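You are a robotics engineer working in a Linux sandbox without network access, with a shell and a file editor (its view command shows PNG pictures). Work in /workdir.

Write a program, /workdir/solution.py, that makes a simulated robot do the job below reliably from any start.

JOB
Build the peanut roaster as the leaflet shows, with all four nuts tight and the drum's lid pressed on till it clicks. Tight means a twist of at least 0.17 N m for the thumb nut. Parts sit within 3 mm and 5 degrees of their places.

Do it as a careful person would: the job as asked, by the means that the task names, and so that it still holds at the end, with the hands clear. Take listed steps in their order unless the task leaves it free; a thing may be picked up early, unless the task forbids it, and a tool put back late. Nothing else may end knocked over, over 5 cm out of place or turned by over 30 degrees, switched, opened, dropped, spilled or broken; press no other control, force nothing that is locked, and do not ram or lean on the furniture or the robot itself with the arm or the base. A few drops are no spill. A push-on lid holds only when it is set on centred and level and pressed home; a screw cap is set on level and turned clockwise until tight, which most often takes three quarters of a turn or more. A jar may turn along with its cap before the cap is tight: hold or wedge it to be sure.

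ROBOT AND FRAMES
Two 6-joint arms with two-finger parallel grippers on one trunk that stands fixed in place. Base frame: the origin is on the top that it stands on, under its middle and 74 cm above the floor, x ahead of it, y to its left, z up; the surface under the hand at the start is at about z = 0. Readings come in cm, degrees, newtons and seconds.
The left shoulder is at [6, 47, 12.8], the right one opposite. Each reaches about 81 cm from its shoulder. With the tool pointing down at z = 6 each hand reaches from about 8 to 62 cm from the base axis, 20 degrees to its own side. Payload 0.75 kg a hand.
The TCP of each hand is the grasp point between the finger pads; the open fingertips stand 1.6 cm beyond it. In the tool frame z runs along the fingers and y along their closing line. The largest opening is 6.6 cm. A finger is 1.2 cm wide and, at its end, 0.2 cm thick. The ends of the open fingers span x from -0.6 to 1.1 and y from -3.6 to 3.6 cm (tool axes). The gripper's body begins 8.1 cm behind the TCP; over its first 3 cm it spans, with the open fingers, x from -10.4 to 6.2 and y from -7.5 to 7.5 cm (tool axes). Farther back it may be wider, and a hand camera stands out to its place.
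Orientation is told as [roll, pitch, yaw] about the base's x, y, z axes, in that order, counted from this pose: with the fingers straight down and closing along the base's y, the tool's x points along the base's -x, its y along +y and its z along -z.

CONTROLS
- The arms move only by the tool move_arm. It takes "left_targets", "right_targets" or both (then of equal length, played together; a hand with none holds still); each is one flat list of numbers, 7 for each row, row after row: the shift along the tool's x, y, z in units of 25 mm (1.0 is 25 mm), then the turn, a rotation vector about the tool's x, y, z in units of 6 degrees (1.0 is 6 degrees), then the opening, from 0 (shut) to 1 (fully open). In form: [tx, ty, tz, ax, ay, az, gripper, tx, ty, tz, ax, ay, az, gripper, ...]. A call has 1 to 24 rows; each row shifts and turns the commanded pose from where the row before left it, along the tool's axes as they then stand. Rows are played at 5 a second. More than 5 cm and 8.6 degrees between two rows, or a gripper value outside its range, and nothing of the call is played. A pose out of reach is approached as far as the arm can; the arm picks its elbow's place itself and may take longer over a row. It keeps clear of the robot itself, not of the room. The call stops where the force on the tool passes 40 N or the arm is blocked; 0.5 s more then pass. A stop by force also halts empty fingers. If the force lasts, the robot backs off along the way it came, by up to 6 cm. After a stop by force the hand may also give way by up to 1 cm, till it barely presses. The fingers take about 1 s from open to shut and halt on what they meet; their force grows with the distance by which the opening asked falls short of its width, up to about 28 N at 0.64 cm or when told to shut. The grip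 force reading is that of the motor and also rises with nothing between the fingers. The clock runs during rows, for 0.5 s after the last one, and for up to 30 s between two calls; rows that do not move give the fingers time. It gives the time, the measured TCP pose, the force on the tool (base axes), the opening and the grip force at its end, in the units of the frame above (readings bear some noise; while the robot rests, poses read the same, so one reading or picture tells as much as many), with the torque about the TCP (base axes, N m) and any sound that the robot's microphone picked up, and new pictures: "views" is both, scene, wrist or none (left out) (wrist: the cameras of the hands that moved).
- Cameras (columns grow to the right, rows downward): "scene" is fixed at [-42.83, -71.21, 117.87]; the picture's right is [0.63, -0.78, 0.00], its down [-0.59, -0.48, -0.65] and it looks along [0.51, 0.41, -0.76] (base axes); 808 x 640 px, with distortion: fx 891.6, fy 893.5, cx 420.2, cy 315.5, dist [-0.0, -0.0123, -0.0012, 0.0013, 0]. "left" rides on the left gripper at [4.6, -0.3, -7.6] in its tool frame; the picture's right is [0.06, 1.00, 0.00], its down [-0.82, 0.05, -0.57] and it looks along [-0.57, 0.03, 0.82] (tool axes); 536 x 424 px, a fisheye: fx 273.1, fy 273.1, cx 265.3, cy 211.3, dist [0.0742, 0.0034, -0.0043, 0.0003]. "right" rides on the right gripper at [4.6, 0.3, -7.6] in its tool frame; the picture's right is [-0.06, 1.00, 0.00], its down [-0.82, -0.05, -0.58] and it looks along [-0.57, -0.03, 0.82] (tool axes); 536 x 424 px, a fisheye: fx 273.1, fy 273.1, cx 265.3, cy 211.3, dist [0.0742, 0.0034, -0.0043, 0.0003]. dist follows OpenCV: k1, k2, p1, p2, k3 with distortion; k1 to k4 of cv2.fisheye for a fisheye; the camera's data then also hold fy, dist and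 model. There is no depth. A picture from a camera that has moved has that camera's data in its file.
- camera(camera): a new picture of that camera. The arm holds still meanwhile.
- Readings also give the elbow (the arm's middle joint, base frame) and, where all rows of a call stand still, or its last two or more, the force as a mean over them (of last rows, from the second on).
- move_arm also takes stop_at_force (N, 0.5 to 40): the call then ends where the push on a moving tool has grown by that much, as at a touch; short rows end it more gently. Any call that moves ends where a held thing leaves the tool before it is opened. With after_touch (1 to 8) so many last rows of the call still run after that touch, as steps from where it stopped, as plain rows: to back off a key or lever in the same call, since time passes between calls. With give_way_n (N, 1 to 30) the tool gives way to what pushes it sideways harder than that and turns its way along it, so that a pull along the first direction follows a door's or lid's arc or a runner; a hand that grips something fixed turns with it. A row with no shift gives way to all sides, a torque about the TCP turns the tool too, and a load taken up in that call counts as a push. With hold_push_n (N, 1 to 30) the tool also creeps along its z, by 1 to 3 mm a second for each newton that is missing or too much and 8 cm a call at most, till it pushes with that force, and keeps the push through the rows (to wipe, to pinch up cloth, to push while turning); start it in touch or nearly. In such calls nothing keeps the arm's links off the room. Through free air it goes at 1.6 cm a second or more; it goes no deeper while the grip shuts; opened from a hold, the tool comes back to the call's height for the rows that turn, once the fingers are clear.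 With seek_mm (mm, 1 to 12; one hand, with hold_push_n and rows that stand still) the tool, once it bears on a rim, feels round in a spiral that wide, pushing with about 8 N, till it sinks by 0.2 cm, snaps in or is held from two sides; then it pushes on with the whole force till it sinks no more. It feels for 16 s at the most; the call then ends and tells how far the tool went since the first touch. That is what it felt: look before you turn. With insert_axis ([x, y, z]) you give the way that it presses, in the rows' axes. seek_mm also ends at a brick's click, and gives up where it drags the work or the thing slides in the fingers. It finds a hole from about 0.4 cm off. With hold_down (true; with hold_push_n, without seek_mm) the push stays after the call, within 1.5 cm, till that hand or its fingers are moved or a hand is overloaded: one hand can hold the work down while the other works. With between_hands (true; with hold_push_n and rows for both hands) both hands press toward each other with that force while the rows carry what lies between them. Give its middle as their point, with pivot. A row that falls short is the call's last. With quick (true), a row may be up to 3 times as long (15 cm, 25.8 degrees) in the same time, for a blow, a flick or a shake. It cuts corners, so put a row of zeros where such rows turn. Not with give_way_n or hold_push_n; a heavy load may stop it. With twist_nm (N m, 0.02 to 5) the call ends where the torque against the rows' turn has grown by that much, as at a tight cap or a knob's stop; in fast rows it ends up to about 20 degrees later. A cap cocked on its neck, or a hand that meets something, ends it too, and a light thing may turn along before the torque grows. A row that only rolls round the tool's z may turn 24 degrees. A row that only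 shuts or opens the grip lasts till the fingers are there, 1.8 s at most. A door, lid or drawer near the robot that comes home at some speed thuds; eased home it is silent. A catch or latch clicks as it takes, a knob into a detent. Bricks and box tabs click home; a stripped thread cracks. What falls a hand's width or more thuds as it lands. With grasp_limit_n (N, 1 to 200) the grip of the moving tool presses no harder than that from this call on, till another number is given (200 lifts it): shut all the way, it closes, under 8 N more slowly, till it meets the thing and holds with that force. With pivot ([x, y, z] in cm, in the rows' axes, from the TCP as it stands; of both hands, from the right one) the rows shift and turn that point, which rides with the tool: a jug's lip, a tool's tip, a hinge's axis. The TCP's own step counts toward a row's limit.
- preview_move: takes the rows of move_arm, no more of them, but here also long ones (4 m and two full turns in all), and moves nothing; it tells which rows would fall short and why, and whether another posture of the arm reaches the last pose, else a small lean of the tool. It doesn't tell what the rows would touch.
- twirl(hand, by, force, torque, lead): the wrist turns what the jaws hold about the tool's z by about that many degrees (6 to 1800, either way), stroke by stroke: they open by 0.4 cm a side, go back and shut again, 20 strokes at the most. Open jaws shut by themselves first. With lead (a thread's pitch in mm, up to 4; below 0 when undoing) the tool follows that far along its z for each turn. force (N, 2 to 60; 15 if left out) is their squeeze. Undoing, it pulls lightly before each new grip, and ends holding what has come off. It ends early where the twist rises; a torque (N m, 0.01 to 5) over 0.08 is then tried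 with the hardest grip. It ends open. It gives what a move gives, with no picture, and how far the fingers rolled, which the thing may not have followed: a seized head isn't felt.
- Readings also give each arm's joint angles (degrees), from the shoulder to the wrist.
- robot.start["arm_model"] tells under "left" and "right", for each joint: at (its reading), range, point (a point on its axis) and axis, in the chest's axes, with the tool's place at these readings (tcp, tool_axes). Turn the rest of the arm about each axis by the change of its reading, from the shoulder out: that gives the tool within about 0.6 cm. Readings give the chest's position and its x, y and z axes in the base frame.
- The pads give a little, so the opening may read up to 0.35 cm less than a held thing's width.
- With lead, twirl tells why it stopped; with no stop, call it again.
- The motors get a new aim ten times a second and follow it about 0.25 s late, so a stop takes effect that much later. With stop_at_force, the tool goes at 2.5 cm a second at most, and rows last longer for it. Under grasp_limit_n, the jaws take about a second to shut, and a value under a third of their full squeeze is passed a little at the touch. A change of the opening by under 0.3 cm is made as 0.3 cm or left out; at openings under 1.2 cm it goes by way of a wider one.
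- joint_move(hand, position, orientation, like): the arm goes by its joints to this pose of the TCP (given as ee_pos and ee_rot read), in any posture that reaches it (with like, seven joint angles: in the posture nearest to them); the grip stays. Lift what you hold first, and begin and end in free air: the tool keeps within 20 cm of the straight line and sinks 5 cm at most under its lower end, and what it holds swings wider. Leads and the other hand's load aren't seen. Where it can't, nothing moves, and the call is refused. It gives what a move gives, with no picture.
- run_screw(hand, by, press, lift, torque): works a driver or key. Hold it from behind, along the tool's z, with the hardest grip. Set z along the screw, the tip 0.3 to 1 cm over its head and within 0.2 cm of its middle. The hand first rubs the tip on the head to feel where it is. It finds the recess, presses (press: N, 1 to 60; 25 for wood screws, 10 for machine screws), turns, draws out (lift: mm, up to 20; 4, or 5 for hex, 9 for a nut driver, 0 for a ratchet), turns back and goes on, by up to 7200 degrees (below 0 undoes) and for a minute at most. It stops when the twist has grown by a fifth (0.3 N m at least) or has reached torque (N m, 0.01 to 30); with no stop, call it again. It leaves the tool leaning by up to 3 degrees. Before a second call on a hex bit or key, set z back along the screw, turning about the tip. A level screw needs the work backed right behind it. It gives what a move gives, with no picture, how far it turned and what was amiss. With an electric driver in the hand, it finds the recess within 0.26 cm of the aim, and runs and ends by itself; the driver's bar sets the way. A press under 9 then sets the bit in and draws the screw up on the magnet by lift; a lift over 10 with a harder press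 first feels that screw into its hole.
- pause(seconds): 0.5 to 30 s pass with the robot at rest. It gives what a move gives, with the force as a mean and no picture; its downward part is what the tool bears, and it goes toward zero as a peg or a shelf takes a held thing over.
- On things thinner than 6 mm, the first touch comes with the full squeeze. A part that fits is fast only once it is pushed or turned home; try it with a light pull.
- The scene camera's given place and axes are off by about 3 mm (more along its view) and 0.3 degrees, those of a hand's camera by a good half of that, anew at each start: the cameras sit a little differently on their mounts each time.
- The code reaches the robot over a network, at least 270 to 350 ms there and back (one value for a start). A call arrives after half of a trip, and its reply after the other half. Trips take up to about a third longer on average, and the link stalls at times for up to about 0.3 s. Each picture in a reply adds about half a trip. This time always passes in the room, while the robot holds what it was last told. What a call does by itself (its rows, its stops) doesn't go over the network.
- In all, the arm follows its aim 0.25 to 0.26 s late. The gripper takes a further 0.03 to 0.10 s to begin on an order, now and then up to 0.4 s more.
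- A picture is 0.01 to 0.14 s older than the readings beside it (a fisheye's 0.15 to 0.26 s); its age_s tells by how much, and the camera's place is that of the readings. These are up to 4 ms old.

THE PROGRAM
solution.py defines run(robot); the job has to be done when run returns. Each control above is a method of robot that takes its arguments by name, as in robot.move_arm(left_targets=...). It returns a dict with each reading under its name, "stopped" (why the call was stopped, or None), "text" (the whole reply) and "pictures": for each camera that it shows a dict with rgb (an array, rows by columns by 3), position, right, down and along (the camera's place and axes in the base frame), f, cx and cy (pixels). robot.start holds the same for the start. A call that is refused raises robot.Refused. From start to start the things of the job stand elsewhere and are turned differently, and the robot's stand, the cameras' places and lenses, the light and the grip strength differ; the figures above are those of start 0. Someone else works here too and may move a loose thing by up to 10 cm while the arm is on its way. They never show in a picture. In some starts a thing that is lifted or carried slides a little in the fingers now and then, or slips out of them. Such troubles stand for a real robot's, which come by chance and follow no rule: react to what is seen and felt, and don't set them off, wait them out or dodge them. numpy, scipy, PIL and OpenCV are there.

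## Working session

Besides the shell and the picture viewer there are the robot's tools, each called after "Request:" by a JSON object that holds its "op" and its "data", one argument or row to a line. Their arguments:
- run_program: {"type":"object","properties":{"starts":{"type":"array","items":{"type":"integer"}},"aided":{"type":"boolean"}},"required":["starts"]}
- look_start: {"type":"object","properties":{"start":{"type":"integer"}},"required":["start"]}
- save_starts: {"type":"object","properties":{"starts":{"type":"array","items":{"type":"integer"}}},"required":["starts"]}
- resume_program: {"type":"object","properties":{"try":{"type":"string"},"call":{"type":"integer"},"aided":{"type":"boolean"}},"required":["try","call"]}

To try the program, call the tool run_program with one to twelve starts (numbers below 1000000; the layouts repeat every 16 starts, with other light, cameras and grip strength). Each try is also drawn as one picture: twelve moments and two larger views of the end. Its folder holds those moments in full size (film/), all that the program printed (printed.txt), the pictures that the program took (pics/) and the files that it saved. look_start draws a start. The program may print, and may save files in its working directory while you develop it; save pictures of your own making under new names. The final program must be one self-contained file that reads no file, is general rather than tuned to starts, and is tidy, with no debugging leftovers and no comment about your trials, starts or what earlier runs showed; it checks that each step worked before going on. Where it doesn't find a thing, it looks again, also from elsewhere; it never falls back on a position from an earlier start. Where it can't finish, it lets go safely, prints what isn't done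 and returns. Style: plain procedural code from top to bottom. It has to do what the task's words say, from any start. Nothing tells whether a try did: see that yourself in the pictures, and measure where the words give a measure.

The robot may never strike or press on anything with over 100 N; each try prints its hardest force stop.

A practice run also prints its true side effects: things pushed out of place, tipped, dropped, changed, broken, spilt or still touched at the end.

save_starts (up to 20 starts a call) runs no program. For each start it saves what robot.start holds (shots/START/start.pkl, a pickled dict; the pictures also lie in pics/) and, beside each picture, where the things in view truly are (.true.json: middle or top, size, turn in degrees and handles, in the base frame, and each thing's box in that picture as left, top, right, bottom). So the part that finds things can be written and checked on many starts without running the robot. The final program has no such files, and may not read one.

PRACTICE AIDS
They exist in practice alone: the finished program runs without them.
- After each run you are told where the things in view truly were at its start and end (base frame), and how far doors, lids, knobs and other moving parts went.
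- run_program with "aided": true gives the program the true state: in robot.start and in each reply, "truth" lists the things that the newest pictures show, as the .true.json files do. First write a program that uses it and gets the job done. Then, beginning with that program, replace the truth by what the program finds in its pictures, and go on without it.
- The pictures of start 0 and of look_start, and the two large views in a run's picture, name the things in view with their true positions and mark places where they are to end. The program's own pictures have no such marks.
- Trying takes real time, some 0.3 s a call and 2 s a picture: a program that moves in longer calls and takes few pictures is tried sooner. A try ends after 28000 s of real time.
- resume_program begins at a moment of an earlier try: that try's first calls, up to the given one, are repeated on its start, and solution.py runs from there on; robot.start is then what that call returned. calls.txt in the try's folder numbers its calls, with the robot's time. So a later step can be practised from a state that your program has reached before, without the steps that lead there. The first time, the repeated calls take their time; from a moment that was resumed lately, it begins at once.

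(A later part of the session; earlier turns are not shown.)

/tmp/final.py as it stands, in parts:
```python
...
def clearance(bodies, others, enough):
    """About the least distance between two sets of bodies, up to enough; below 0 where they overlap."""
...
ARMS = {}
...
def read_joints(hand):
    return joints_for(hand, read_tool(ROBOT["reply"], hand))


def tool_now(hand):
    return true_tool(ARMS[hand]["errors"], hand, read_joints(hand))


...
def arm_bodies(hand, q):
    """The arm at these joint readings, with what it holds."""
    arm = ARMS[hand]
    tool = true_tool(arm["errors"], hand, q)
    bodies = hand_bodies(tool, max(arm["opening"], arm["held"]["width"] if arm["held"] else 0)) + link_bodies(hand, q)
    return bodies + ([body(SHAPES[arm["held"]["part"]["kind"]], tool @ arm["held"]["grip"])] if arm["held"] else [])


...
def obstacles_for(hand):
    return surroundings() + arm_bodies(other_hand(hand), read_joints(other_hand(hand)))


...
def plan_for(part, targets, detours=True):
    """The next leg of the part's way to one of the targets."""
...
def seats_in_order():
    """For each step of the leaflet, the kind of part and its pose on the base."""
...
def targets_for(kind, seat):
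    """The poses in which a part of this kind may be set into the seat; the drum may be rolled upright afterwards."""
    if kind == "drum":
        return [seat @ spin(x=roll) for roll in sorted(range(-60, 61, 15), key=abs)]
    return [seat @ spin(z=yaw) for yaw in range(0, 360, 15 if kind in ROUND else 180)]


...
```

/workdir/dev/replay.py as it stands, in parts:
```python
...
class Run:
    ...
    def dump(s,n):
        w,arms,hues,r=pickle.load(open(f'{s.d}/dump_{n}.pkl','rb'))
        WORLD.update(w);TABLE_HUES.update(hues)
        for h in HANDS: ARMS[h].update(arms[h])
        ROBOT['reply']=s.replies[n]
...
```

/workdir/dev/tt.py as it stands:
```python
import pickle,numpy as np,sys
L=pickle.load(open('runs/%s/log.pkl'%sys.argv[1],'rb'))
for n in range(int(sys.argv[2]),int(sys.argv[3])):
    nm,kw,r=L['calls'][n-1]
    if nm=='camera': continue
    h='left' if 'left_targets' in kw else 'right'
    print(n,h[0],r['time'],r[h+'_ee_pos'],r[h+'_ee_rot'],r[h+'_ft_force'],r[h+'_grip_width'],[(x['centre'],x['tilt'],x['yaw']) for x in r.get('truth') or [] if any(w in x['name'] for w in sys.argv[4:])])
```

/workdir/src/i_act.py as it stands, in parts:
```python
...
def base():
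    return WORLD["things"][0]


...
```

```bash
cd /workdir; cat src/h_plan.py
```

```text
# ---------------------------------------------------------------- room and routes

PARK = np.array([10.0, -15, 105, 0, 90, 0])


def other_hand(hand):
    return HANDS[1 - HANDS.index(hand)]


def body_of(thing):
    return body(SHAPES[thing["kind"]], thing["pose"])


def middle_of(thing):
    return apply(thing["pose"], SHAPES[thing["kind"]]["middle"])


def known_but(*things):
    return [thing for thing in WORLD["things"] if not thing.get("lost") and not any(thing is other for other in things)]


def arm_bodies(hand, q):
    """The arm at these joint readings, with what it holds."""
    arm = ARMS[hand]
    tool = true_tool(arm["errors"], hand, q)
    bodies = hand_bodies(tool, max(arm["opening"], arm["held"]["width"] if arm["held"] else 0)) + link_bodies(hand, q)
    return bodies + ([body(SHAPES[arm["held"]["part"]["kind"]], tool @ arm["held"]["grip"])] if arm["held"] else [])


def surroundings(*leave_out):
    """Everything but the arms, what they hold and the things to leave out."""
    leave_out += tuple(arm["held"]["part"] for arm in ARMS.values() if arm["held"])
    fixed = [(TABLE, np.eye(4)), (BACK_WALL, np.eye(4)), (POLE, np.eye(4)), (WALL, shift(y=WORLD["wall"]))]
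    fixed += [(ARM_FOOT, shift(*SHOULDERS[hand][:2])) for hand in HANDS]
    return [body(*item) for item in fixed] + [body_of(thing) for thing in known_but(*leave_out)]


def obstacles_for(hand):
    return surroundings() + arm_bodies(other_hand(hand), read_joints(other_hand(hand)))


def strain(hand, tools):
    """How awkward these tool poses are for the arm; endless where it cannot take them."""
    q, lean = joints_to(hand, tools), np.arccos(np.clip(-tools[..., 2, 2], -1, 1))
    near_limits = np.exp((JOINT_LOW - q) / 7) + np.exp((q - JOINT_HIGH) / 7)
    cost = lean ** 2 + near_limits @ [1, 1, 2, 1, 2, 1] + (q[..., 3] / 120) ** 2 + (q[..., 5] / 300) ** 2
    room = body_room(hand, tools)
    return np.where(within_reach(hand, q) & (room > -0.5), cost + np.exp(-np.abs(wall_room(hand, q))) + 4 * np.exp(-room), np.inf)


def lifted(hand, q, height):
    """Joint readings that have the tool so much higher, nearer to the shoulder or farther from it where that is needed."""
    tool = true_tool(ARMS[hand]["errors"], hand, q)
    inward = unit((SHOULDERS[hand] - tool[:3, 3]) * [1, 1, 0])
    pulls = sorted(np.arange(-np.ceil(1.5 * height), 1.5 * height), key=abs)
    higher = joints_to(hand, np.array([shift(*(height * UP + pull * inward)) @ tool for pull in pulls]))
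    return next(iter(higher[within_reach(hand, higher) & (np.abs(higher - q).max(axis=1) < 70)]), q)


def is_clear(hand, corners, obstacles, margin, end_margins):
    """Whether the way through the corners keeps its distance, which may be less near its ends."""
    steps = [corners[0]] + short_rows(hand, corners[0], corners[1:], stride=max(1.5, margin), turn=8)
    tools = np.array([tool_at(hand, q) for q in steps])
    wall, foot = wall_room(hand, np.array(steps)), body_room(hand, tools)
    if wall.min() < min(wall[0], 0.1) - 0.1 or foot.min() < min(foot[0], foot[-1], 1.7) - 0.2:
        return False
    gone = np.r_[0, np.cumsum(norm(np.diff(tools[:, :3, 3], axis=0), axis=1))]
    needs = np.minimum(margin, np.minimum(0.6 * end_margins[0] + 0.15 * gone, 0.6 * end_margins[1] + 0.15 * (gone[-1] - gone)))
    order = np.argsort(np.arange(len(steps)) % 4, kind="stable")
    return all(clearance(arm_bodies(hand, steps[i]), obstacles, needs[i]) >= needs[i] for i in order)


def route(hand, goal):
    """Corners of a free way for the arm to the joint readings goal; after a bump it keeps farther off."""
    start, obstacles, bumps = read_joints(hand), obstacles_for(hand), WORLD["bumps"]
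    leaving, arriving = (clearance(arm_bodies(hand, q), obstacles, 3) for q in (start, goal))
    chance = np.random.default_rng(round(10 * ROBOT["reply"]["time"]))
    for margin in (3.0 + min(bumps, 4), 1.5, 0.8) if arriving > 0 else ():
        ways = [[]] + [[lifted(hand, start, a), lifted(hand, goal, b)] for a, b in ((4, 4), (8, 8), (4, 12), (12, 4), (14, 14), (22, 22))]
        for _ in range(12 if margin > 1 else 90):
            ends = [lifted(hand, q, chance.uniform(3, 14)) if chance.random() < 0.7 else drawn_back(hand, q, chance.uniform(3, 10)) for q in (start, goal)]
            middle = (start + goal + PARK * SIGNS[hand] * 2) / 4 + chance.normal(size=6) * [15, 12, 12, 20, 20, 20]
            middles = [middle] if chance.random() < 0.5 else [np.r_[middle[:3], end[3], middle[4], end[5]] for end in ends]
            ways.append([ends[0], *np.clip(middles, JOINT_LOW + 3, JOINT_HIGH - 3), ends[1]])
        for way in ways:
            if is_clear(hand, [start] + way + [goal], obstacles, margin, (min(leaving, 2 * leaving - 0.3) - 0.4 * (leaving < 0.4 and margin < 1), arriving)):
                return way + [goal]
    raise Trouble("no free way for the %s arm" % hand)


def drawn_back(hand, q, distance):
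    """Joint readings that have the tool drawn back along its fingers, where the arm can do that."""
    back = joints_to(hand, true_tool(ARMS[hand]["errors"], hand, q) @ shift(z=-distance))
    return back if within_reach(hand, back) and np.abs(back - q).max() < 70 else q


# ---------------------------------------------------------------- grasps

LIFT = 5.0
ENTRY = {"pan": 0.3, "bar": 0.6, "long": 5.2, "short": 5.2, "bridge": 2.0, "nut": 0.6, "bearing": 2.25, "drum": 1.6, "lid": 0.75}


def pinches(points, closing, width, depths, cost=0.0, tilts=range(-180, 180, 15), final=True, middle=0.35):
    """Grasps that close along one direction at these points of a part, with the tips so deep beyond them.

    Only with a final one is the part set into its seat.
    """
    closing, found = np.array(closing, float), []
    down = -UP if closing[2] == 0 else np.array([0.0, 1.0, 0.0])
    for point in points:
        for way in (closing, -closing):
            upright = pose(point, np.c_[np.cross(way, down), way, down])
            found += [{"frame": upright @ spin(y=tilt) @ shift(-middle, 0, depth - 1.5), "width": width, "final": final, "shallow": depths[0] < 0.25,
                       "cost": cost + 0.03 * point[0] ** 2 + 1.5 * (depths[0] - depth) + 0.5 * np.radians(tilt if final else 0) ** 2}
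                      for tilt in tilts for depth in depths]
    return found


def all_grasps():
    x_axis, y_axis, z_axis = np.eye(3)
    around = [spin(z=yaw)[:3, 0] for yaw in range(0, 180, 15)]
    leaning, along = range(-60, 61, 10), (0, -1.8, 1.8, -3.4, 3.4)
    grasps = {
        "bar": pinches([(x, 0, 1.2) for x in along], y_axis, 0.8, (0.7, 0.35, -0.05))
        + pinches([(x, 0, 1.0) for x in along], z_axis, 2.0, (0.2, 0), final=False)
        + pinches([(x, 0, 1.21) for x in (-4.45, 4.45)], z_axis, 1.58, (0.2, 0), final=False),
        "pan": pinches([(x, y, 1.3) for x in (0, -3.2, 3.2) for y in (-4.25, 4.25)], y_axis, 0.3, (0.65,), tilts=leaning)
        + pinches([(x, 0, 1.3) for x in (-7.1, 7.1)], x_axis, 0.3, (0.65,), tilts=leaning),
        "bridge": pinches([(0, 0, 2.9)], y_axis, 1.36, (1.0,)) + pinches([(0, 0, 4.4)], x_axis, 4.14, (0.9, 0.4), 0.2)
        + pinches([(x, 0, 0.38) for x in (-3.6, 3.6)], y_axis, 2.0, (0.22,), 1.0, final=False)
        + pinches([(x, 0, 0.38) for x in (-3.6, 3.6)], z_axis, 0.75, (0.6,), 1.0, final=False),
        "bearing": pinches([(0, 0, 0.65)], y_axis, 2.2, (0.4,), tilts=range(-120, 121, 15))
        + pinches([(0, 0, 1.6)], x_axis, 2.2, (0.8, 0.3), 1.0, final=False)
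        + pinches([(0, 0, 1.4)], x_axis, 3.2, (0.6, 0.1), 0.5, [side * tilt for side in (-1, 1) for tilt in range(30, 151, 15)], False)
        + pinches([(-1.1, 0, 1.8), (1.1, 0, 1.8)], y_axis, 2.2, (0.5,), 1.0, final=False),
        "nut": [grasp for way in around for grasp in pinches([(0, 0, 1.0)], way, 2.4, (0.45,), tilts=[0], middle=0.3)
                + pinches([(0, 0, 0.95)], way, 2.4, (0.4,), 12, (-20, -10, 10, 20))
                + pinches([(0, 0, 0.95)], way, 2.4, (0.4,), 0.2, [tilt for tilt in range(-180, 180, 10) if tilt], False)]
        + pinches([(0, 0, 0.75)], z_axis, 1.5, (0.55,), 0.5, final=False),
        "lid": [grasp for way in around for grasp in pinches([(0, 0, 1.95)], way, 1.4, (0.6,), tilts=leaning)
                + pinches([(0, 0, 0.6)], way, 4.62, (0.3,), 1.0, range(-180, 180, 15), False)],
        "drum": [grasp for way in around for grasp in pinches([(0, 0, 5.15)], way, 4.06, (0.7, 0.3), abs(way[1]), range(-90, 91, 10))]}
    for kind, places, end in (("long", along, 7.2), ("short", (0, -1.5, 1.5, -3, 3), 4.3)):
        grasps[kind] = (pinches([(x, 0, 4.0) for x in places], y_axis, 0.3, (1.1,))
                        + pinches([(x, 0, 1.1) for x in places[::2] + places[3:4]], y_axis, 0.3, (1.1,), 0.3, range(-180, 180, 30), False)
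                        + pinches([(x, 0, z) for x in (-end, end) for z in (1.1, 4.0)], y_axis, 0.3, (1.1,), 0.3, range(-180, 180, 30), False)
                        + pinches([(x, 0, 2.55) for x in places + (-0.8 * end, 0.8 * end)], z_axis, 5.1, (0.03,), 0, (-180, -165, -15, 0, 15, 165), False))
    return {kind: [grasp for grasp in choices if all(fits_round(kind, grasp["frame"], grasp["width"] + spare) for spare in (0.4, 1.4))]
            for kind, choices in grasps.items()}


def fits_round(kind, tool, opening):
    """Whether the open hand, at this pose in a part's frame, is clear of the part."""
    return clearance(hand_bodies(tool, min(opening, OPEN)), [body(SHAPES[kind], np.eye(4))], 0.06) > 0.05


GRASPS = all_grasps()


def grasp_costs(hand, frame, grasps):
    """What it costs the hand to hold a part at this pose by each of the grasps, and to lift it."""
    low = frame @ np.array([grasp["frame"] for grasp in grasps])
    high = shift(z=LIFT) @ low
    smooth = np.abs(joints_to(hand, high) - joints_to(hand, low)).max(axis=1) < 30
    return np.where(smooth & (low[:, 2, 2] < -0.15), (strain(hand, low) + strain(hand, high)) / 2, np.inf)


def grasp_room(hand, kind, frame, grasp, obstacles, spare_widths):
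    """The cost of the hand's nearness to other things in this grasp, the best opening of its fingers and their way out."""
    tool, best, in_hand = frame @ grasp["frame"], (np.inf, None, None), "part" in grasp
    links = link_bodies(hand, joints_to(hand, tool))
    for spare in spare_widths:
        opening, touch = min(grasp["width"] + spare, OPEN), 0
        least = clearance(hand_bodies(tool, opening), obstacles, 0.3)
        if least <= 0.06:
            least, touch = clearance(hand_bodies(shift(z=0.25) @ tool, opening), obstacles, 0.3), 2
        closing = hand_bodies(shift(z=0.125 * touch) @ tool, grasp["width"] + 0.2)
        if least <= 0.06 or not (in_hand or fits_round(kind, grasp["frame"], opening)) or clearance(closing, obstacles, 0.05) <= 0:
            continue
        aboves = [clearance(hand_bodies(shift(z=rise) @ tool, opening) + links, obstacles, 1.0) for rise in (0.8, 2.5, LIFT)]
        above, touch = min(aboves), touch + 6 * (aboves[-1] < 0.8)
        for way, bother in ((UP, 0), (-tool[:3, 2], 0.3)) if above > 0.1 else ():
            tools = np.array([shift(*distance * way) @ tool for distance in (0.8, 1.6, 3, 4.5)])
            off_part = in_hand and way is not UP or all(fits_round(kind, each, opening) for each in inv(frame) @ tools)
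            if off_part and (way is UP or np.isfinite(strain(hand, tools)).all()
                             and all(clearance(hand_bodies(each, opening), obstacles, 0.1) >= 0.1 for each in tools)):
                best = min(best, (touch + bother + 0.03 / least + 0.4 / above + 0.8 / spare - 0.9, opening, way), key=lambda option: option[0])
                break
        if best[0] < 0.3:
            break
    return best


def cheapest(costs, extra_cost, best=np.inf, slack=0.05):
    """About the least sum, if under best, of a known cost and an extra one that is dear to work out, and its place in costs."""
    where = None
    for flat in np.argsort(costs, axis=None):
        at = np.unravel_index(flat, costs.shape)
        if costs[at] >= best - slack:
            break
        total = costs[at] + extra_cost(*at)
        if total < best:
            best, where = total, at
    return best, where


def remembered(function):
    known = {}
    return lambda *key: known[key] if key in known else known.setdefault(key, function(*key))


def picks_of(part, frame):
    """For each hand, the grasps by which it might take the part at this pose (None: by which it holds it), their costs and a check of their room."""
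    kind, obstacles = part["kind"], surroundings(part)

    def picks(hand):
        if frame is None:
            held = ARMS[hand]["held"]
            return [dict(held, frame=inv(held["grip"]))], np.zeros(1), lambda number: (0.0, None, None)
        grasps = GRASPS[kind]
        costs, tools = grasp_costs(hand, frame, grasps) + [grasp["cost"] for grasp in grasps], frame @ np.array([grasp["frame"] for grasp in grasps])
        for missed in part.get("misses", []):
            costs += 1.5 * (norm((tools - missed)[:, :3] * [1, 1, 1, 0.2], axis=(1, 2)) < 0.7)
        return grasps, costs, remembered(lambda number: grasp_room(hand, kind, frame, grasps[number], obstacles, (2.2, 1.4, 0.8, 0.45)))

    return {hand: picks(hand) for hand in HANDS if frame is not None or ARMS[hand]["held"]}


def places_of(hand, part, grasps, targets, final):
    """The costs of setting the part down at each target by each grasp, and a check of their room."""
    obstacles = surroundings(part)
    costs = np.array([grasp_costs(hand, target, grasps) for target in targets])
    if final:
        tools = shift(z=ENTRY[part["kind"]]) @ np.array(targets)[:, None] @ np.array([grasp["frame"] for grasp in grasps])
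        elbows = np.array([joints_to(hand, row)[:, 2] for row in tools])
        rolls = np.array([[angle_between(target[:3, 2], UP)] for target in targets])
        costs = 2 * costs + np.exp((52 - elbows) / 14) + 20 * (1 + tools[..., 2, 2]) ** 2 + 0.05 * rolls + 2 * (rolls > 5)
        costs += np.where([grasp["final"] for grasp in grasps], 0, np.inf)
    return costs, remembered(lambda t, g: grasp_room(hand, part["kind"], targets[t], grasps[g], obstacles, (1.4, 0.8)))


def plan_direct(part, picks, targets, final):
    """The best way for one hand to take the part, by one of the picks, to one of the targets."""
    best = {"cost": np.inf}
    for hand, (grasps, pick_costs, pick_room) in picks.items():
        if np.isfinite(pick_costs).any():
            own_turns = [spin(z=-heading(grasp["frame"][:3, 1]) * (part["kind"] in ROUND)) for grasp in grasps]
            costs, place_room = places_of(hand, part, [dict(grasp, frame=turn @ grasp["frame"]) for grasp, turn in zip(grasps, own_turns)], targets, final)
            cost, at = cheapest(costs + pick_costs, lambda t, g: pick_room(g)[0] + (place_room(t, g)[0] if pick_room(g)[0] < np.inf else 0), best["cost"], 0.15)
            if at:
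                best = {"cost": cost, "hand": hand, "grasp": grasps[at[1]], "opening": pick_room(at[1])[1], "way in": pick_room(at[1])[2],
                        "target": targets[at[0]] @ own_turns[at[1]], "number": at[0], "release": place_room(*at)[1], "way out": place_room(*at)[2], "final": final}
    return best


def free_spots(part, count):
    """Places on the bare table, within reach of both arms, where there is room for the part and the fingers."""
    obstacles, radius = surroundings(part)[1:], SHAPES[part["kind"]]["radius"]
    probe = make_shape([lathe([(radius, 0.2), (radius, 3)], sides=12)], spacing=1)
    worth = {}
    for place in FLOOR[20:100:3, 96:178:3].reshape(-1, 3):
        reach = max(norm((place - SHOULDERS[hand])[:2]) for hand in HANDS)
        room = clearance([body(probe, pose(place))], obstacles, 4.5)
        if room > 1 - 0.4 * max(radius - 3, 0):
            worth[tuple(place)] = room - 0.4 * max(reach - 52, 0) - 0.3 * max(15 - place[0], 0) - 0.02 * reach
    found = []
    for place in sorted(worth, key=worth.get, reverse=True):
        if len(found) < count and all(norm(np.subtract(place, other)) > 4 for other in found):
            found.append(place)
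    return found


def stops_at(part, place, rest):
    """The poses, turned all round, in which the part has room to lie so at this place."""
    shape, obstacles = SHAPES[part["kind"]], surroundings(part)[1:]
    stops = [resting(part["kind"], spin(z=yaw) @ rest, place, 0) for yaw in range(0, 360, 30)]
    stops = [shift(z=-apply(stop, shape["corners"])[:, 2].min()) @ stop for stop in stops]
    return [stop for stop in stops if clearance([body(shape, stop)], obstacles, 0.6) >= 0.6]


# How a part may be set down for a while, the better ways first; from the first so many it falls upright.
STOPOVERS = {"nut": (3, [spin(x=tilt) for tilt in (0, 20, -20, 42, -42, 90, -90, 180)]),
             "lid": (5, [spin(x=tilt) for tilt in (0, 25, -25, 50, -50, 135, -135)]),
             "bridge": (3, [spin(x=tilt) for tilt in (0, 12, -12, 86, -86)]), "pan": (1, [np.eye(4)]),
             "bearing": (3, [spin(x=tilt) for tilt in (0, 15, -15, 90, -90)] + [spin(y=90), spin(y=-90), spin(x=180)])}


def plan_stopover(part, picks, targets):
    """The best way to set the part down where it can be taken to its targets, or else where it lies more as it should."""
    kind, best, places = part["kind"], {"cost": np.inf}, free_spots(part, 3)
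    upright, rests = STOPOVERS[kind]
    better = [stop for place in places[:1] for rest in rests[:upright] for stop in stops_at(part, place, rest)]
    for number, rest in enumerate(rests):
        for place in places:
            stops = stops_at(part, place, rest)
            for _ in range(min(len(stops), 1 if number < upright and kind in ROUND else 4)):
                plan = plan_direct(part, picks, stops, False)
                if plan["cost"] >= best["cost"]:
                    break
                stop = stops.pop(plan["number"])
                settled = resting(kind, spin(z=heading(stop[:3, 0])), place, 0) if number < upright else stop
                next_picks = picks_of(part, settled)
                onward = plan_direct(part, next_picks, targets, True)["cost"]
                if onward > 12 and number >= upright and better:
                    onward = min(onward, 12 + plan_direct(part, next_picks, better, False)["cost"])
                plan["cost"] += min(onward, 40 + number) + 0.5 * (number > 0)
                best = min(best, plan, key=lambda plan: plan["cost"])
                if onward < 16:
                    break
        if best["cost"] < 24:
            break
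    return best


MEETINGS = np.array([pose(place, turn) for place in ((17, 0, 16), (22, 0, 24), (30, 0, 26)) for turn in Rotation.random(1500, random_state=0).as_matrix()])


def plan_meeting(kind, giver, given, taken):
    """The best pose in the air for a part that the giver holds by one grasp and the other hand is to take by another."""
    taker, obstacles = other_hand(giver), surroundings()
    hands = hand_bodies(given["frame"], given["width"] + 1.5)
    room = min(clearance(hand_bodies(taken["frame"] @ shift(z=-back), min(taken["width"] + spare, OPEN)), hands, 1.5)
               for back, spare in ((0, 0), (0, 2), (2.5, 2), (5, OPEN)))
    if room < 0.5:
        return np.inf, None
    frames = MEETINGS @ shift(*-SHAPES[kind]["middle"])
    tools = {giver: frames @ given["frame"], taker: frames @ taken["frame"]}
    costs = sum(strain(hand, tools[hand] @ shift(z=-back)) for hand in HANDS for back in (0, 6)) / 4 + 0.06 * (MEETINGS[:, 2, 3] - 16)

    def crowding(number):
        arms = [hand_bodies(tools[hand][number], 2) + link_bodies(hand, joints_to(hand, tools[hand][number])) for hand in HANDS]
        around = arms[0] + arms[1] + [body(SHAPES[kind], frames[number])] + [each for hand in HANDS for each in hand_bodies(tools[hand][number] @ shift(z=-6), OPEN)]
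        free = min(clearance(around, obstacles, 2), clearance(arms[0][2:], arms[1][3:], 2), clearance(arms[0][3:], arms[1], 2))
        return 0 if free >= 2 else np.inf

    cost, at = cheapest(costs, crowding, 4.5)
    return (cost + 2 / room, frames[at]) if at else (np.inf, None)


def plan_handover(part, picks, targets):
    """The best way to pass the part through the air to the hand that sets it down, or failing that just to the other hand."""
    kind, best = part["kind"], {"cost": np.inf}
    for giver, (grasps, pick_costs, pick_room) in picks.items():
        choices = GRASPS[kind]
        costs, place_room = places_of(other_hand(giver), part, choices, targets, True)
        take_costs = np.minimum(costs.min(axis=0), [30 if grasp["final"] else 40 for grasp in choices]) + [grasp["cost"] for grasp in choices]
        apart = np.array([not grasp["shallow"] for grasp in choices])
        for back, least in ((-1, min(3, SHAPES[kind]["radius"] - 2.5)), (10, 14)):
            given, taken = ([apply(grasp["frame"], [0, 0, -back]) for grasp in each] for each in (grasps, choices))
            apart = apart & (norm(np.array(given)[:, None] - taken, axis=2) > least)
        meeting = remembered(lambda g, t: plan_meeting(kind, giver, grasps[g], choices[t]))

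        def extra_cost(g, t):
            cost = pick_room(g)[0]
            cost += place_room(costs[:, t].argmin(), t)[0] if cost < np.inf and costs[:, t].min() < 30 else 0
            return cost + meeting(g, t)[0] - 1.5 if cost < np.inf else cost

        cost, at = cheapest(np.where(apart, pick_costs[:, None] + take_costs, np.inf), extra_cost, best["cost"], 1.0)
        if at:
            best = {"cost": cost, "hand": giver, "grasp": grasps[at[0]], "opening": pick_room(at[0])[1], "way in": pick_room(at[0])[2],
                    "meeting": meeting(*at)[1], "taken": choices[at[1]]}
    return best


def holder_of(part):
    return next((hand for hand in HANDS if ARMS[hand]["held"] and ARMS[hand]["held"]["part"] is part), None)


def plan_for(part, targets, detours=True):
    """The next leg of the part's way to one of the targets."""
    kind, holder = part["kind"], holder_of(part)
    picks = picks_of(part, None if holder else part["pose"])
    plan = plan_direct(part, picks, targets, True)
    plan["cost"] += 2.5 * ARMS[holder]["held"]["failures"] if holder else 0
    planners = [plan_stopover] if kind in STOPOVERS else [] if kind == "drum" else [plan_handover]
    for planner in planners if detours and plan["cost"] > 12 else ():
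        detour = planner(part, picks, targets)
        plan = min(plan, dict(detour, cost=detour["cost"] + 6), key=lambda plan: plan["cost"])
    return plan


def loose_parts(kind):
    return [thing for thing in known_but() if thing["kind"] == kind and "seat" not in thing]


def easiest(parts, targets):
    """The part that is best taken next, and the plan for it."""
    best, chosen = {"cost": np.inf}, None
    for detours in (False, True):
        for part in sorted(parts, key=lambda part: norm(part["pose"][:3, 3] - targets[0][:3, 3])):
            plan = plan_for(part, targets, detours)
            plan["cost"] += 2 * len(part.get("misses", []))
            if plan["cost"] < best["cost"]:
                best, chosen = plan, part
            if best["cost"] < 12:
                return chosen, best
    return chosen, best


def pick_cost(part, frame):
    """About the least that it costs to take the part at this pose."""
    best = np.inf
    for _, costs, room in picks_of(part, frame).values():
        best = cheapest(costs, lambda number: room(number)[0], best, 1.0)[0]
    return best


def plan_drag(part):
    """The hand, the tool pose at which its shut fingers press on a part that cannot be taken, and the shift that frees it best; or None."""
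    shape, obstacles, middle = SHAPES[part["kind"]], surroundings(part), middle_of(part)
    steps = np.arange(-4, 4.1, 0.4)
    columns = middle + np.stack(np.meshgrid(steps, steps, np.arange(5, -3, -0.1), indexing="ij"), axis=-1).reshape(-1, 80, 3)
    inside = (depth_outside(shape, apply(inv(part["pose"]), columns.reshape(-1, 3))) < 0).reshape(-1, 80)
    tops = sorted((column[hits.argmax()] for column, hits in zip(columns, inside) if hits.any()), key=lambda top: norm((top - middle)[:2]))
    stuck = min(clearance([body(shape, shift(z=0.25) @ part["pose"])], obstacles, 0.05), 0.05)
    shifts = [spin(z=way)[:3, 0] * distance for distance in (2.5, 5) for way in range(0, 360, 30)]
    shifts = [each for each in shifts if all(clearance([body(shape, shift(*(share * each + 0.25 * UP)) @ part["pose"])], obstacles, 0.05) >= stuck - 0.03
                                             for share in (0.25, 0.5, 0.75, 1))]
    shifts.sort(key=lambda each: min(pick_cost(part, shift(*each) @ part["pose"]), 20) + 0.3 * norm((middle + each - [16, 0, 0])[:2]))
    for each in shifts:
        for top in tops[:120:3]:
            for hand in HANDS:
                turns = [spin(*lean * np.cross(unit((top - SHOULDERS[hand]) * [1, 1, 0]), UP)) @ spin(z=yaw) for lean in (0, 25) for yaw in range(0, 360, 30)]
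                tools = np.array([shift(*top) @ turn @ pose(turn=DOWN) @ shift(-0.4, 0, -1.5) for turn in turns])
                costs = sum(strain(hand, shift(*aside) @ tools) for aside in (0 * UP, LIFT * UP, each))

                def crowding(number):
                    hands = [hand_bodies(shift(*(share * each + 0.4 * UP)) @ tools[number], 0) for share in (0, 0.5, 1)]
                    free = min(clearance(hands[0], [body_of(part)], 0.1), *(clearance(bodies, obstacles, 0.1) for bodies in hands))
                    return 0 if free >= 0.1 else np.inf

                _, at = cheapest(costs, crowding)
                if at:
                    return hand, tools[at], each
    return None


def seats_in_order():
    """For each step of the leaflet, the kind of part and its pose on the base."""
    ends, posts = (POST_X, -POST_X), [(x, y) for x in (POST_X, -POST_X) for y in (POST_Y, -POST_Y)]
    return ([("pan", shift(z=1))] + [("bar", shift(x, 0, 1.98) @ spin(z=90)) for x in (4.8, 1.6, -1.6, -4.8)]
            + [("long", shift(0, y, 1)) for y in (POST_Y, -POST_Y)] + [("short", shift(x, 0, 1) @ spin(z=90)) for x in ends[::-1]]
            + [("bridge", shift(x, 0, 6.2) @ spin(z=90)) for x in ends[::-1]] + [("nut", shift(x, y, 7.6)) for x, y in posts]
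            + [("bearing", shift(x, 0, 9.97) @ spin(z=90)) for x in ends] + [("drum", shift(z=11.3)), ("lid", shift(z=16.45))])


def targets_for(kind, seat):
    """The poses in which a part of this kind may be set into the seat; the drum may be rolled upright afterwards."""
    if kind == "drum":
        return [seat @ spin(x=roll) for roll in sorted(range(-60, 61, 15), key=abs)]
    return [seat @ spin(z=yaw) for yaw in range(0, 360, 15 if kind in ROUND else 180)]
```

```bash
cd /workdir; cat dev/n.sh dev/tr.sh; ls runs | tail -12; X="slide|cam " W=200 dev/n.sh 025_start28 228 262 | head -70
```

```text
#!/bin/sh
# notes of a run between two call numbers, compact
awk -v a=$2 -v b=$3 '{n=substr($1,2)+0; if(n>=a&&n<=b) print}' /workdir/runs/$1/notes.txt | grep -vE "${X:-cam (left|right)|\] base }" | sed -E 's/ +/ /g; s/\[ /[/g; s/ \]/]/g; s/ aim-q.*dq \[[^]]*\]//; s/([ [-])0\./\1./g' | cut -c1-${W:-130}
#!/bin/sh
# troubles of runs, counted, in order of first appearance
for r in "$@"; do echo "== $r"; grep -E "TROUBLE|STOPPED|REFUSED|CLEAR|WIDE|DRAG" /workdir/runs/$r/notes.txt | sed -E 's/ +/ /g; s/\[ /[/g; s/ \]/]/g; s/WIDE.*/WIDE/; s/TROUBLE //' | awk '{k=$0; sub(/^\[[0-9]+ [0-9]+s\] /,"",k); n=substr($1,2); if(!(k in c)) o[++m]=k; c[k]++; if(c[k]<7) w[k]=w[k]" "n} END{for(i=1;i<=m;i++) print c[o[i]]"x "substr(o[i],1,90)" @"w[o[i]]}'; done
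024_start7
024_start8
024_start9
025_start16
025_start17
025_start19
025_start20
025_start22
025_start26
025_start28
025_start29
025_start30
[232 442s] q [76.42 53.44 32.7 -42.29 84.31 78.96]
[234 442s] base .69 [-.04 .01 -.1]
[234 442s] held short .71 1063 grip change [-.17 .06 -.1 -. -.26 .56] [.73]
[234 442s] off [.3 .01 8.25 .13 -.52 -.4]
[235 446s] near [.25 .49 5.94 .11 -.27 -.25] [.2 -3.06 2.09 .09 -.96 .84]
[238 451s] base .65 [.04 -.01 .07]
[238 451s] held short .64 990 grip change [.08 -.05 .08 .23 -9.07 -.25] []
[238 451s] off [.63 .48 4.44 -1.37 -9.91 .29]
[238 451s] ENDS [5.37 3.52]
[239 456s] TROUBLE the short did not go in
[243 466s] q [74.17 61.41 12.07 -32.61 94.32 69.33]
[245 466s] base .66 [-.16 .08 .11]
[245 466s] held short .67 1107 grip change [.04 -.08 .01 .03 .11 .06] [.68]
[245 466s] off [-.21 .07 8.51 .48 -.04 .06]
[246 470s] TROUBLE out of the right arm's reach
[250 480s] q [74.13 60.68 11.23 -33.12 94.75 69.04]
[252 480s] base .69 [-. -.01 .04]
[252 480s] held short .68 1103 grip change [-.01 -.01 -.01 -.06 .16 -.07] [.69]
[252 480s] off [-. -. 9.81 1.41 -.56 -.03]
[253 484s] TROUBLE out of the right arm's reach
[258 495s] q [74.11 60.23 15.18 -32.98 93.32 69.79]
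[260 495s] base .68 [.02 .01 -.01]
[260 495s] held short .68 1102 grip change [-.01 .02 .01 -.07 .09 -.04] [.7]
[260 495s] off [-.04 -.17 8.18 -.39 -.04 .23]
[261 499s] TROUBLE out of the right arm's reach
```

```bash
cd /workdir; X="cam |\] base " W=200 dev/n.sh 025_start28 215 239 | head -40; echo ...; X="cam |\] base |  off|\] q " W=200 dev/n.sh 025_start28 280 352 | head -50
```

```text
[215 410s] home [.01 -.03 1.27 .24 .05 -.13] [-2.4, -2.5, 3.1] ([2.2, 7.4], 0, 87.0)
[216 411s] home [.01 -.01 .01 .27 -.06 -.18] [-3.3, -6.9, 15.4] ([1.0, 6.1], 0, 87.0)
[220 414s] RESULT long .59 1159 [.09 .12 .13 1.67 1.08 .06]
[221 417s] CHECKPOINT ('done', 'long')
[221 417s] PICK short right [41.65 -24.82 1.05] 8.76 final w .30
[223 422s] look short merit .99 .65 moved [-.06 .17 -. -.55 .7 .08]
[226 426s] look short merit .89 .56 moved [.03 -.11 -.05 -.95 -.38 .07]
[226 426s] reach short [-.15 .12 -.06 -.6 .21 .79] [.2, .8, 2.1]
[227 429s] shut short .20 33.00
[232 442s] q [76.42 53.44 32.7 -42.29 84.31 78.96]
[234 442s] held short .71 1063 grip change [-.17 .06 -.1 -. -.26 .56] [.73]
[234 442s] off [.3 .01 8.25 .13 -.52 -.4]
[235 446s] near [.25 .49 5.94 .11 -.27 -.25] [.2 -3.06 2.09 .09 -.96 .84]
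[236 451s] slide None 4.75 -> [.1 .51 4.32 -1.11 -.84 .22] F [-1.1, 4.0, 5.6] ([4.5, 11.4], 10, -3.0)
[238 451s] held short .64 990 grip change [.08 -.05 .08 .23 -9.07 -.25] []
[238 451s] off [.63 .48 4.44 -1.37 -9.91 .29]
[238 451s] ENDS [5.37 3.52]
[239 456s] TROUBLE the short did not go in
...
[280 531s] TROUBLE out of the right arm's reach
[283 537s] held short .58 747 grip change [.01 .03 .01 .07 -.1 .01] [.59]
[295 566s] FOUND short 1.00 [14.27 7.38 .1] tilt 90.72 true [-.2 -. -.1] tilt 90
[295 566s] PICK short right [41.6 -28.62 1.08] 8.79 final w .30
[297 571s] look short merit .94 .62 moved [.07 .16 -.04 -.43 -.65 .]
[300 576s] look short merit .99 .68 moved [-.02 -. -.05 . .7 -.06]
[300 576s] reach short [.05 -.1 -.04 .22 -.29 .2] [-1.3, -1.1, 1.4]
[301 578s] shut short .20 33.30
[309 598s] held short .71 1233 grip change [.03 .07 .11 -.47 -.39 -.18] [.71]
[310 604s] near [-.14 .55 5.12 .56 .24 -.18] [.08 -.29 -.9 -.23 .02 -.38]
[311 605s] slide None 4.75 -> [-.16 .52 5.1 .78 .44 .21] F [-.1, -5.3, 2.7] ([6.2, 11.3], 0, 177.0)
[312 607s] slide [. .25 .] 4.65 -> [.07 .15 4.5 -.07 -.16 .17] F [-1.2, -7.1, -.9] ([5.5, 10.8], 1, 177.0)
[314 607s] held short .66 1121 grip change [.05 -.04 -.05 .39 -.33 .35] []
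[314 607s] ENDS [4.66 4.56]
[316 611s] home [-.08 -.05 3.17 .03 .15 .01] [.6, 6.4, -1.0] ([4.2, 9.3], 0, 177.0)
[317 613s] home [-.07 . 1.11 .74 .3 -.05] [-.2, -1.3, .7] ([2.1, 7.2], 1, 177.0)
[318 615s] home [-.11 -.07 .07 .15 .73 -.13] [-3.1, -3.6, 14.9] ([1.1, 6.2], 0, 177.0)
[322 619s] RESULT short .68 1067 [.02 -.07 .07 .26 -.13 -.]
[323 622s] CHECKPOINT ('done', 'short')
[323 622s] PICK short left [14.27 7.38 .1] 9.70 handover w 5.10
[327 646s] look short merit .90 .54 moved [.03 -.04 .02 -.87 .21 1.02]
[330 650s] look short merit -.01 .16 moved [.22 -.01 .16 .02 2.12 -.16]
[331 652s] TROUBLE the short was not where it had been seen
[339 668s] FOUND short .91 [3.62 5.47 .11] tilt 89.35 true [-.2 . -.1] tilt 90
[339 668s] PICK short left [3.62 5.47 .11] 18.50 handover w 5.10
[343 689s] look short merit .96 .59 moved [-.01 .03 -.07 .51 .25 .28]
[346 693s] look short merit .80 .56 moved [. -. -.01 .19 -.05 -.18]
[346 693s] reach short [.13 -.11 -.14 .22 -.13 .02] [.3, 3.4, 10.4]
[347 695s] press .32 5.20
[348 696s] shut short 5.00 33.40
[349 698s] TROUBLE no free way for the left arm
[349 698s] TROUBLE no free way for the left arm
[349 698s] TROUBLE no free way for the left arm
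[349 698s] TROUBLE no free way for the left arm
[349 698s] TROUBLE no free way for the left arm
[349 698s] TROUBLE no free way for the left arm
[349 698s] TROUBLE no free way for the left arm
[349 698s] TROUBLE no free way for the left arm
[349 698s] TROUBLE no free way for the left arm
[349 698s] TROUBLE no free way for the left arm
[349 698s] TROUBLE no free way for the left arm
[349 698s] TROUBLE no free way for the left arm
[349 698s] TROUBLE no free way for the left arm
[349 698s] TROUBLE no free way for the left arm
[349 698s] TROUBLE no free way for the left arm
[349 698s] TROUBLE no free way for the left arm
[349 698s] TROUBLE no free way for the left arm
[349 698s] TROUBLE no free way for the left arm
[349 698s] TROUBLE no free way for the left arm
[349 698s] TROUBLE no free way for the left arm
```

View /workdir/runs/025_start28/film.png

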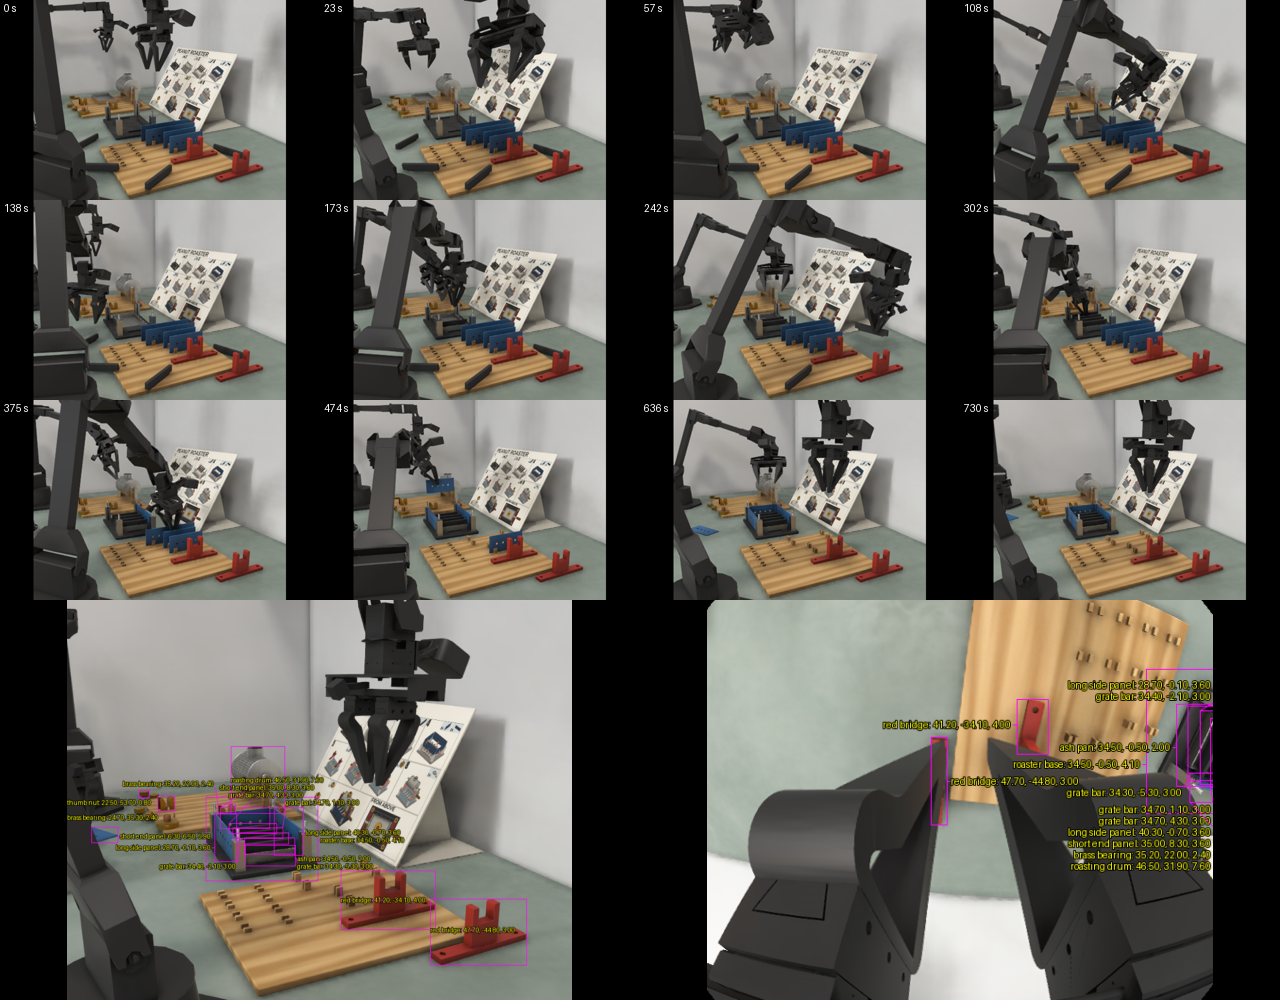

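```bash
cd /workdir; cat dev/replay.py; ls runs/025_start28 | head -30; grep -n "POLE\|BACK_WALL\|^WALL\|^TABLE\|PALM" src/b_models.py; tail -5 runs/025_start28/printed.txt | cut -c1-300
```

```text
"""load a run's views and a dump; all src loaded"""
import glob,pickle,os,sys
for _f in sorted(glob.glob('/workdir/src/[a-y]_*.py')): exec(open(_f).read())
exec(open('/workdir/dev/state.py').read())
_t=open('/workdir/dev/load.py').read().split('\n',2)[2];exec(_t)
np.set_printoptions(suppress=True,linewidth=220,precision=2)
VERB=[1]
def note(*w):
    if VERB[0]: print(*[("%.2f"%x) if isinstance(x,float) else x for x in w])
class Run:
    def __init__(s,name):
        s.d=f'/workdir/runs/{name}';s.L=pickle.load(open(s.d+'/log.pkl','rb'));s.files={}
        fs={c:sorted(glob.glob(f'{s.d}/pics/*_{c}.png'),key=lambda f:int(os.path.basename(f).split('_')[0])) for c in ('left','right','scene')}
        first=s.L['start']
        if not fs['left']:
            first=pickle.load(open('/workdir/shots/%d/start.pkl'%(int(name.split('start')[1])%16),'rb'));fs={c:['']*9999 for c in fs}
        elif 'left' in first['pictures'] and first['time']<0.2:
            for c,p in first['pictures'].items(): p['rgb']=cv2.imread(fs[c].pop(0))[:,:,::-1].copy()
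        else:
            first=pickle.load(open('/workdir/shots/%s/start.pkl'%name.split('start')[1],'rb'))
            for c in fs:
                k=sum(c in (r.get('pictures') or {}) for _,_,r in s.L['calls']);fs[c]=fs[c][len(fs[c])-k:]
        last=s.L['start'];s.replies={0:last}
        for i,(nm,kw,r) in enumerate(s.L['calls']):
            if 'time' in r: last=r
            s.replies[i+1]=last
            for c,p in (r.get('pictures') or {}).items(): s.files[i+1]=(c,p,fs[c].pop(0),r)
        connect(Fake(first));DEVLOG['calls']=s.L['calls']
    def dump(s,n):
        w,arms,hues,r=pickle.load(open(f'{s.d}/dump_{n}.pkl','rb'))
        WORLD.update(w);TABLE_HUES.update(hues)
        for h in HANDS: ARMS[h].update(arms[h])
        ROBOT['reply']=s.replies[n]
    def at(s,n): ROBOT['reply']=s.replies[n]
    def view(s,n):
        c,p,f,r=s.files[n];p=dict(p,rgb=cv2.imread(f)[:,:,::-1].copy());s.at(n)
        return dict(view_from(None if c=='scene' else c,p),n=n,truth=r.get('truth'))
    def truth(s,n,word):
        for k in range(n,0,-1):
            t=[t for t in s.L['calls'][k-1][2].get('truth') or [] if word in t['name']]
            if t: return t
DEVLOG={'calls':[]}
def save(name,ims,cols=None):
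    cols=cols or len(ims);ims=list(ims)+[np.zeros_like(ims[0])]*(-len(ims)%cols)
    cv2.imwrite(f'/workdir/viz/{name}.png',np.vstack([np.hstack(ims[i:i+cols]) for i in range(0,len(ims),cols)])[:,:,::-1])
calls.txt
dump_239.pkl
dump_246.pkl
dump_253.pkl
dump_261.pkl
dump_267.pkl
dump_273.pkl
dump_280.pkl
dump_331.pkl
dump_349.pkl
film
film.png
log.pkl
notes.txt
pics
printed.txt
solution.py
survey.pkl
101:PALM = make_shape([box(-2.6, 2.6, -7.5, 7.5, -11.2, -8.1), box(-10.4, -2.6, -2.4, 2.4, -13.5, -8.1),
107:TABLE = make_shape([box(-30, 90, -90, 90, -20, 0)], spacing=200)
108:WALL = make_shape([box(15, 90, 0, 20, 0, 90)], spacing=200)
109:BACK_WALL = make_shape([box(73, 90, -90, 90, 0, 90)], spacing=200)
110:POLE = make_shape([lathe([(6, 0), (6, 70)], sides=8)], spacing=2)
Stopped: no short could be fitted
While clearing the left hand: no free way for the left arm.
While clearing the left hand: no free way for the left arm.
While clearing the left hand: no free way for the left arm.
real 3604 cpu 441
```

```bash
cd /workdir; cat > /tmp/a1.py <<'E'
exec(open('/workdir/dev/replay.py').read())
R=Run('025_start28');R.dump(349)
hand='left';q=read_joints(hand);print(q,tool_now(hand)[:3,3])
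obs=obstacles_for(hand)
for i,b in enumerate(arm_bodies(hand,q)):
    print(i,[(j,round(clearance([b],[o],3),2)) for j,o in enumerate(obs) if clearance([b],[o],3)<3])
part=ARMS[hand]['held']['part']
plan=plan_for(part,targets_for('short',base()['pose']@seats_in_order()[8][1]))
print(plan['cost'],plan.keys(), plan.get('meeting'))
E
python /tmp/a1.py; python dev/tt.py 025_start28 323 349 short | cut -c1-220 | head -30
```

```text
[-96.83   1.04 120.63   9.5   45.34 133.02] [ 4.12 10.04  7.36]
0 []
1 [(2, np.float64(0.28))]
2 [(2, np.float64(0.86))]
3 []
4 []
5 [(2, np.float64(0.06))]
7.233290903805402 dict_keys(['cost', 'hand', 'grasp', 'opening', 'way in', 'meeting', 'taken']) [[ 0.99  0.03  0.14 16.64]
 [ 0.06  0.81 -0.59  1.5 ]
 [-0.13  0.59  0.8  13.97]
 [ 0.    0.    0.    1.  ]]
323 r 621.6 [33.83, 8.94, 10.3] [-1.1, 44.9, 178.3] [0.2, 1.3, -3.7] 1.7 [([12.3, 6.1, 0.2], 90, 120.0), ([35.0, 8.3, 3.6], 0, 177.0)]
324 r 636.4 [33.51, -42.13, 23.33] [0.1, -0.1, 10.1] [2.1, 0.5, 1.6] 1.7 [([12.3, 6.1, 0.2], 90, 120.0), ([35.0, 8.3, 3.6], 0, 177.0)]
325 l 642.4 [33.38, 27.65, 24.92] [2.3, 26.5, -11.8] [1.5, -1.4, 0.1] 6.6 [([12.3, 6.1, 0.2], 90, 120.0), ([35.0, 8.3, 3.6], 0, 177.0)]
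326 l 645.6 [13.65, 3.19, 8.54] [-1.9, 14.4, -55.5] [1.6, -6.5, -0.2] 6.6 [([12.3, 6.1, 0.2], 90, 120.0), ([35.0, 8.3, 3.6], 0, 177.0)]
328 l 648.2 [13.73, 2.78, 5.23] [-1.4, 13.3, -54.6] [0.2, -1.8, 2.0] 6.6 [([8.1, 6.4, 0.2], 90, 118.0), ([35.0, 8.3, 3.6], 0, 177.0)]
329 l 649.9 [13.63, 2.77, 2.25] [-1.6, 13.4, -54.7] [0.9, -1.1, 5.3] 6.6 [([6.1, 6.6, 0.2], 90, 118.0), ([35.0, 8.3, 3.6], 0, 177.0)]
331 l 652.5 [13.79, 2.91, 8.25] [-1.2, 13.1, -54.9] [-0.7, -0.4, -3.5] 6.6 [([6.1, 6.6, 0.2], 90, 118.0), ([35.0, 8.3, 3.6], 0, 177.0)]
332 l 654.2 [14.5, 7.63, 18.82] [-14.6, 21.6, -33.9] [3.2, -5.5, 1.2] 6.6 [([6.1, 6.6, 0.2], 90, 118.0), ([35.0, 8.3, 3.6], 0, 177.0)]
334 l 659.3 [5.29, 17.46, 19.47] [-3.2, -17.6, -58.2] [-0.5, -1.1, 1.7] 6.6 [([6.1, 6.6, 0.2], 90, 118.0), ([35.0, 8.3, 3.6], 0, 177.0)]
336 l 665.9 [24.52, 7.2, 25.05] [29.3, 21.0, 78.9] [-3.8, 2.7, -2.8] 6.6 [([6.1, 6.6, 0.2], 90, 118.0), ([35.0, 8.3, 3.6], 0, 177.0)]
337 l 668.1 [22.57, 3.71, 16.0] [43.5, 20.0, 86.5] [0.2, -0.6, 2.4] 6.6 [([6.1, 6.6, 0.2], 90, 118.0), ([35.0, 8.3, 3.6], 0, 177.0)]
340 l 680.1 [30.0, 12.1, 26.08] [-33.2, -10.6, -9.8] [2.4, -2.1, -0.1] 6.6 [([6.1, 6.6, 0.2], 90, 118.0), ([35.0, 8.3, 3.6], 0, 177.0)]
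341 l 685.8 [29.56, 14.11, 23.06] [11.4, 22.2, 167.6] [2.1, -3.4, 0.4] 6.6 [([6.1, 6.6, 0.2], 90, 118.0), ([35.0, 8.3, 3.6], 0, 177.0)]
342 l 688.7 [3.78, 10.61, 8.08] [3.0, 14.8, 124.2] [-0.3, -0.6, 2.1] 6.6 [([6.1, 6.6, 0.2], 90, 118.0), ([35.0, 8.3, 3.6], 0, 177.0)]
344 l 691.2 [4.12, 10.42, 4.6] [4.2, 14.5, 125.4] [-0.6, 1.3, 1.6] 6.6 [([6.1, 6.6, 0.2], 90, 118.0), ([35.0, 8.3, 3.6], 0, 177.0)]
345 l 692.9 [4.03, 10.53, 1.96] [4.1, 14.2, 125.4] [0.3, 3.4, 10.4] 6.56 [([6.1, 6.6, 0.2], 90, 118.0), ([35.0, 8.3, 3.6], 0, 177.0)]
347 l 694.7 [4.03, 10.51, 1.96] [4.0, 14.3, 125.1] [0.1, 7.3, 15.6] 6.52 [([6.1, 6.6, 0.2], 90, 118.0), ([35.0, 8.3, 3.6], 0, 177.0)]
348 l 696.5 [3.98, 10.39, 1.98] [4.3, 14.6, 125.3] [-0.8, 1.2, 9.9] 5.0 [([6.1, 6.6, 0.2], 90, 118.0), ([35.0, 8.3, 3.6], 0, 177.0)]
```

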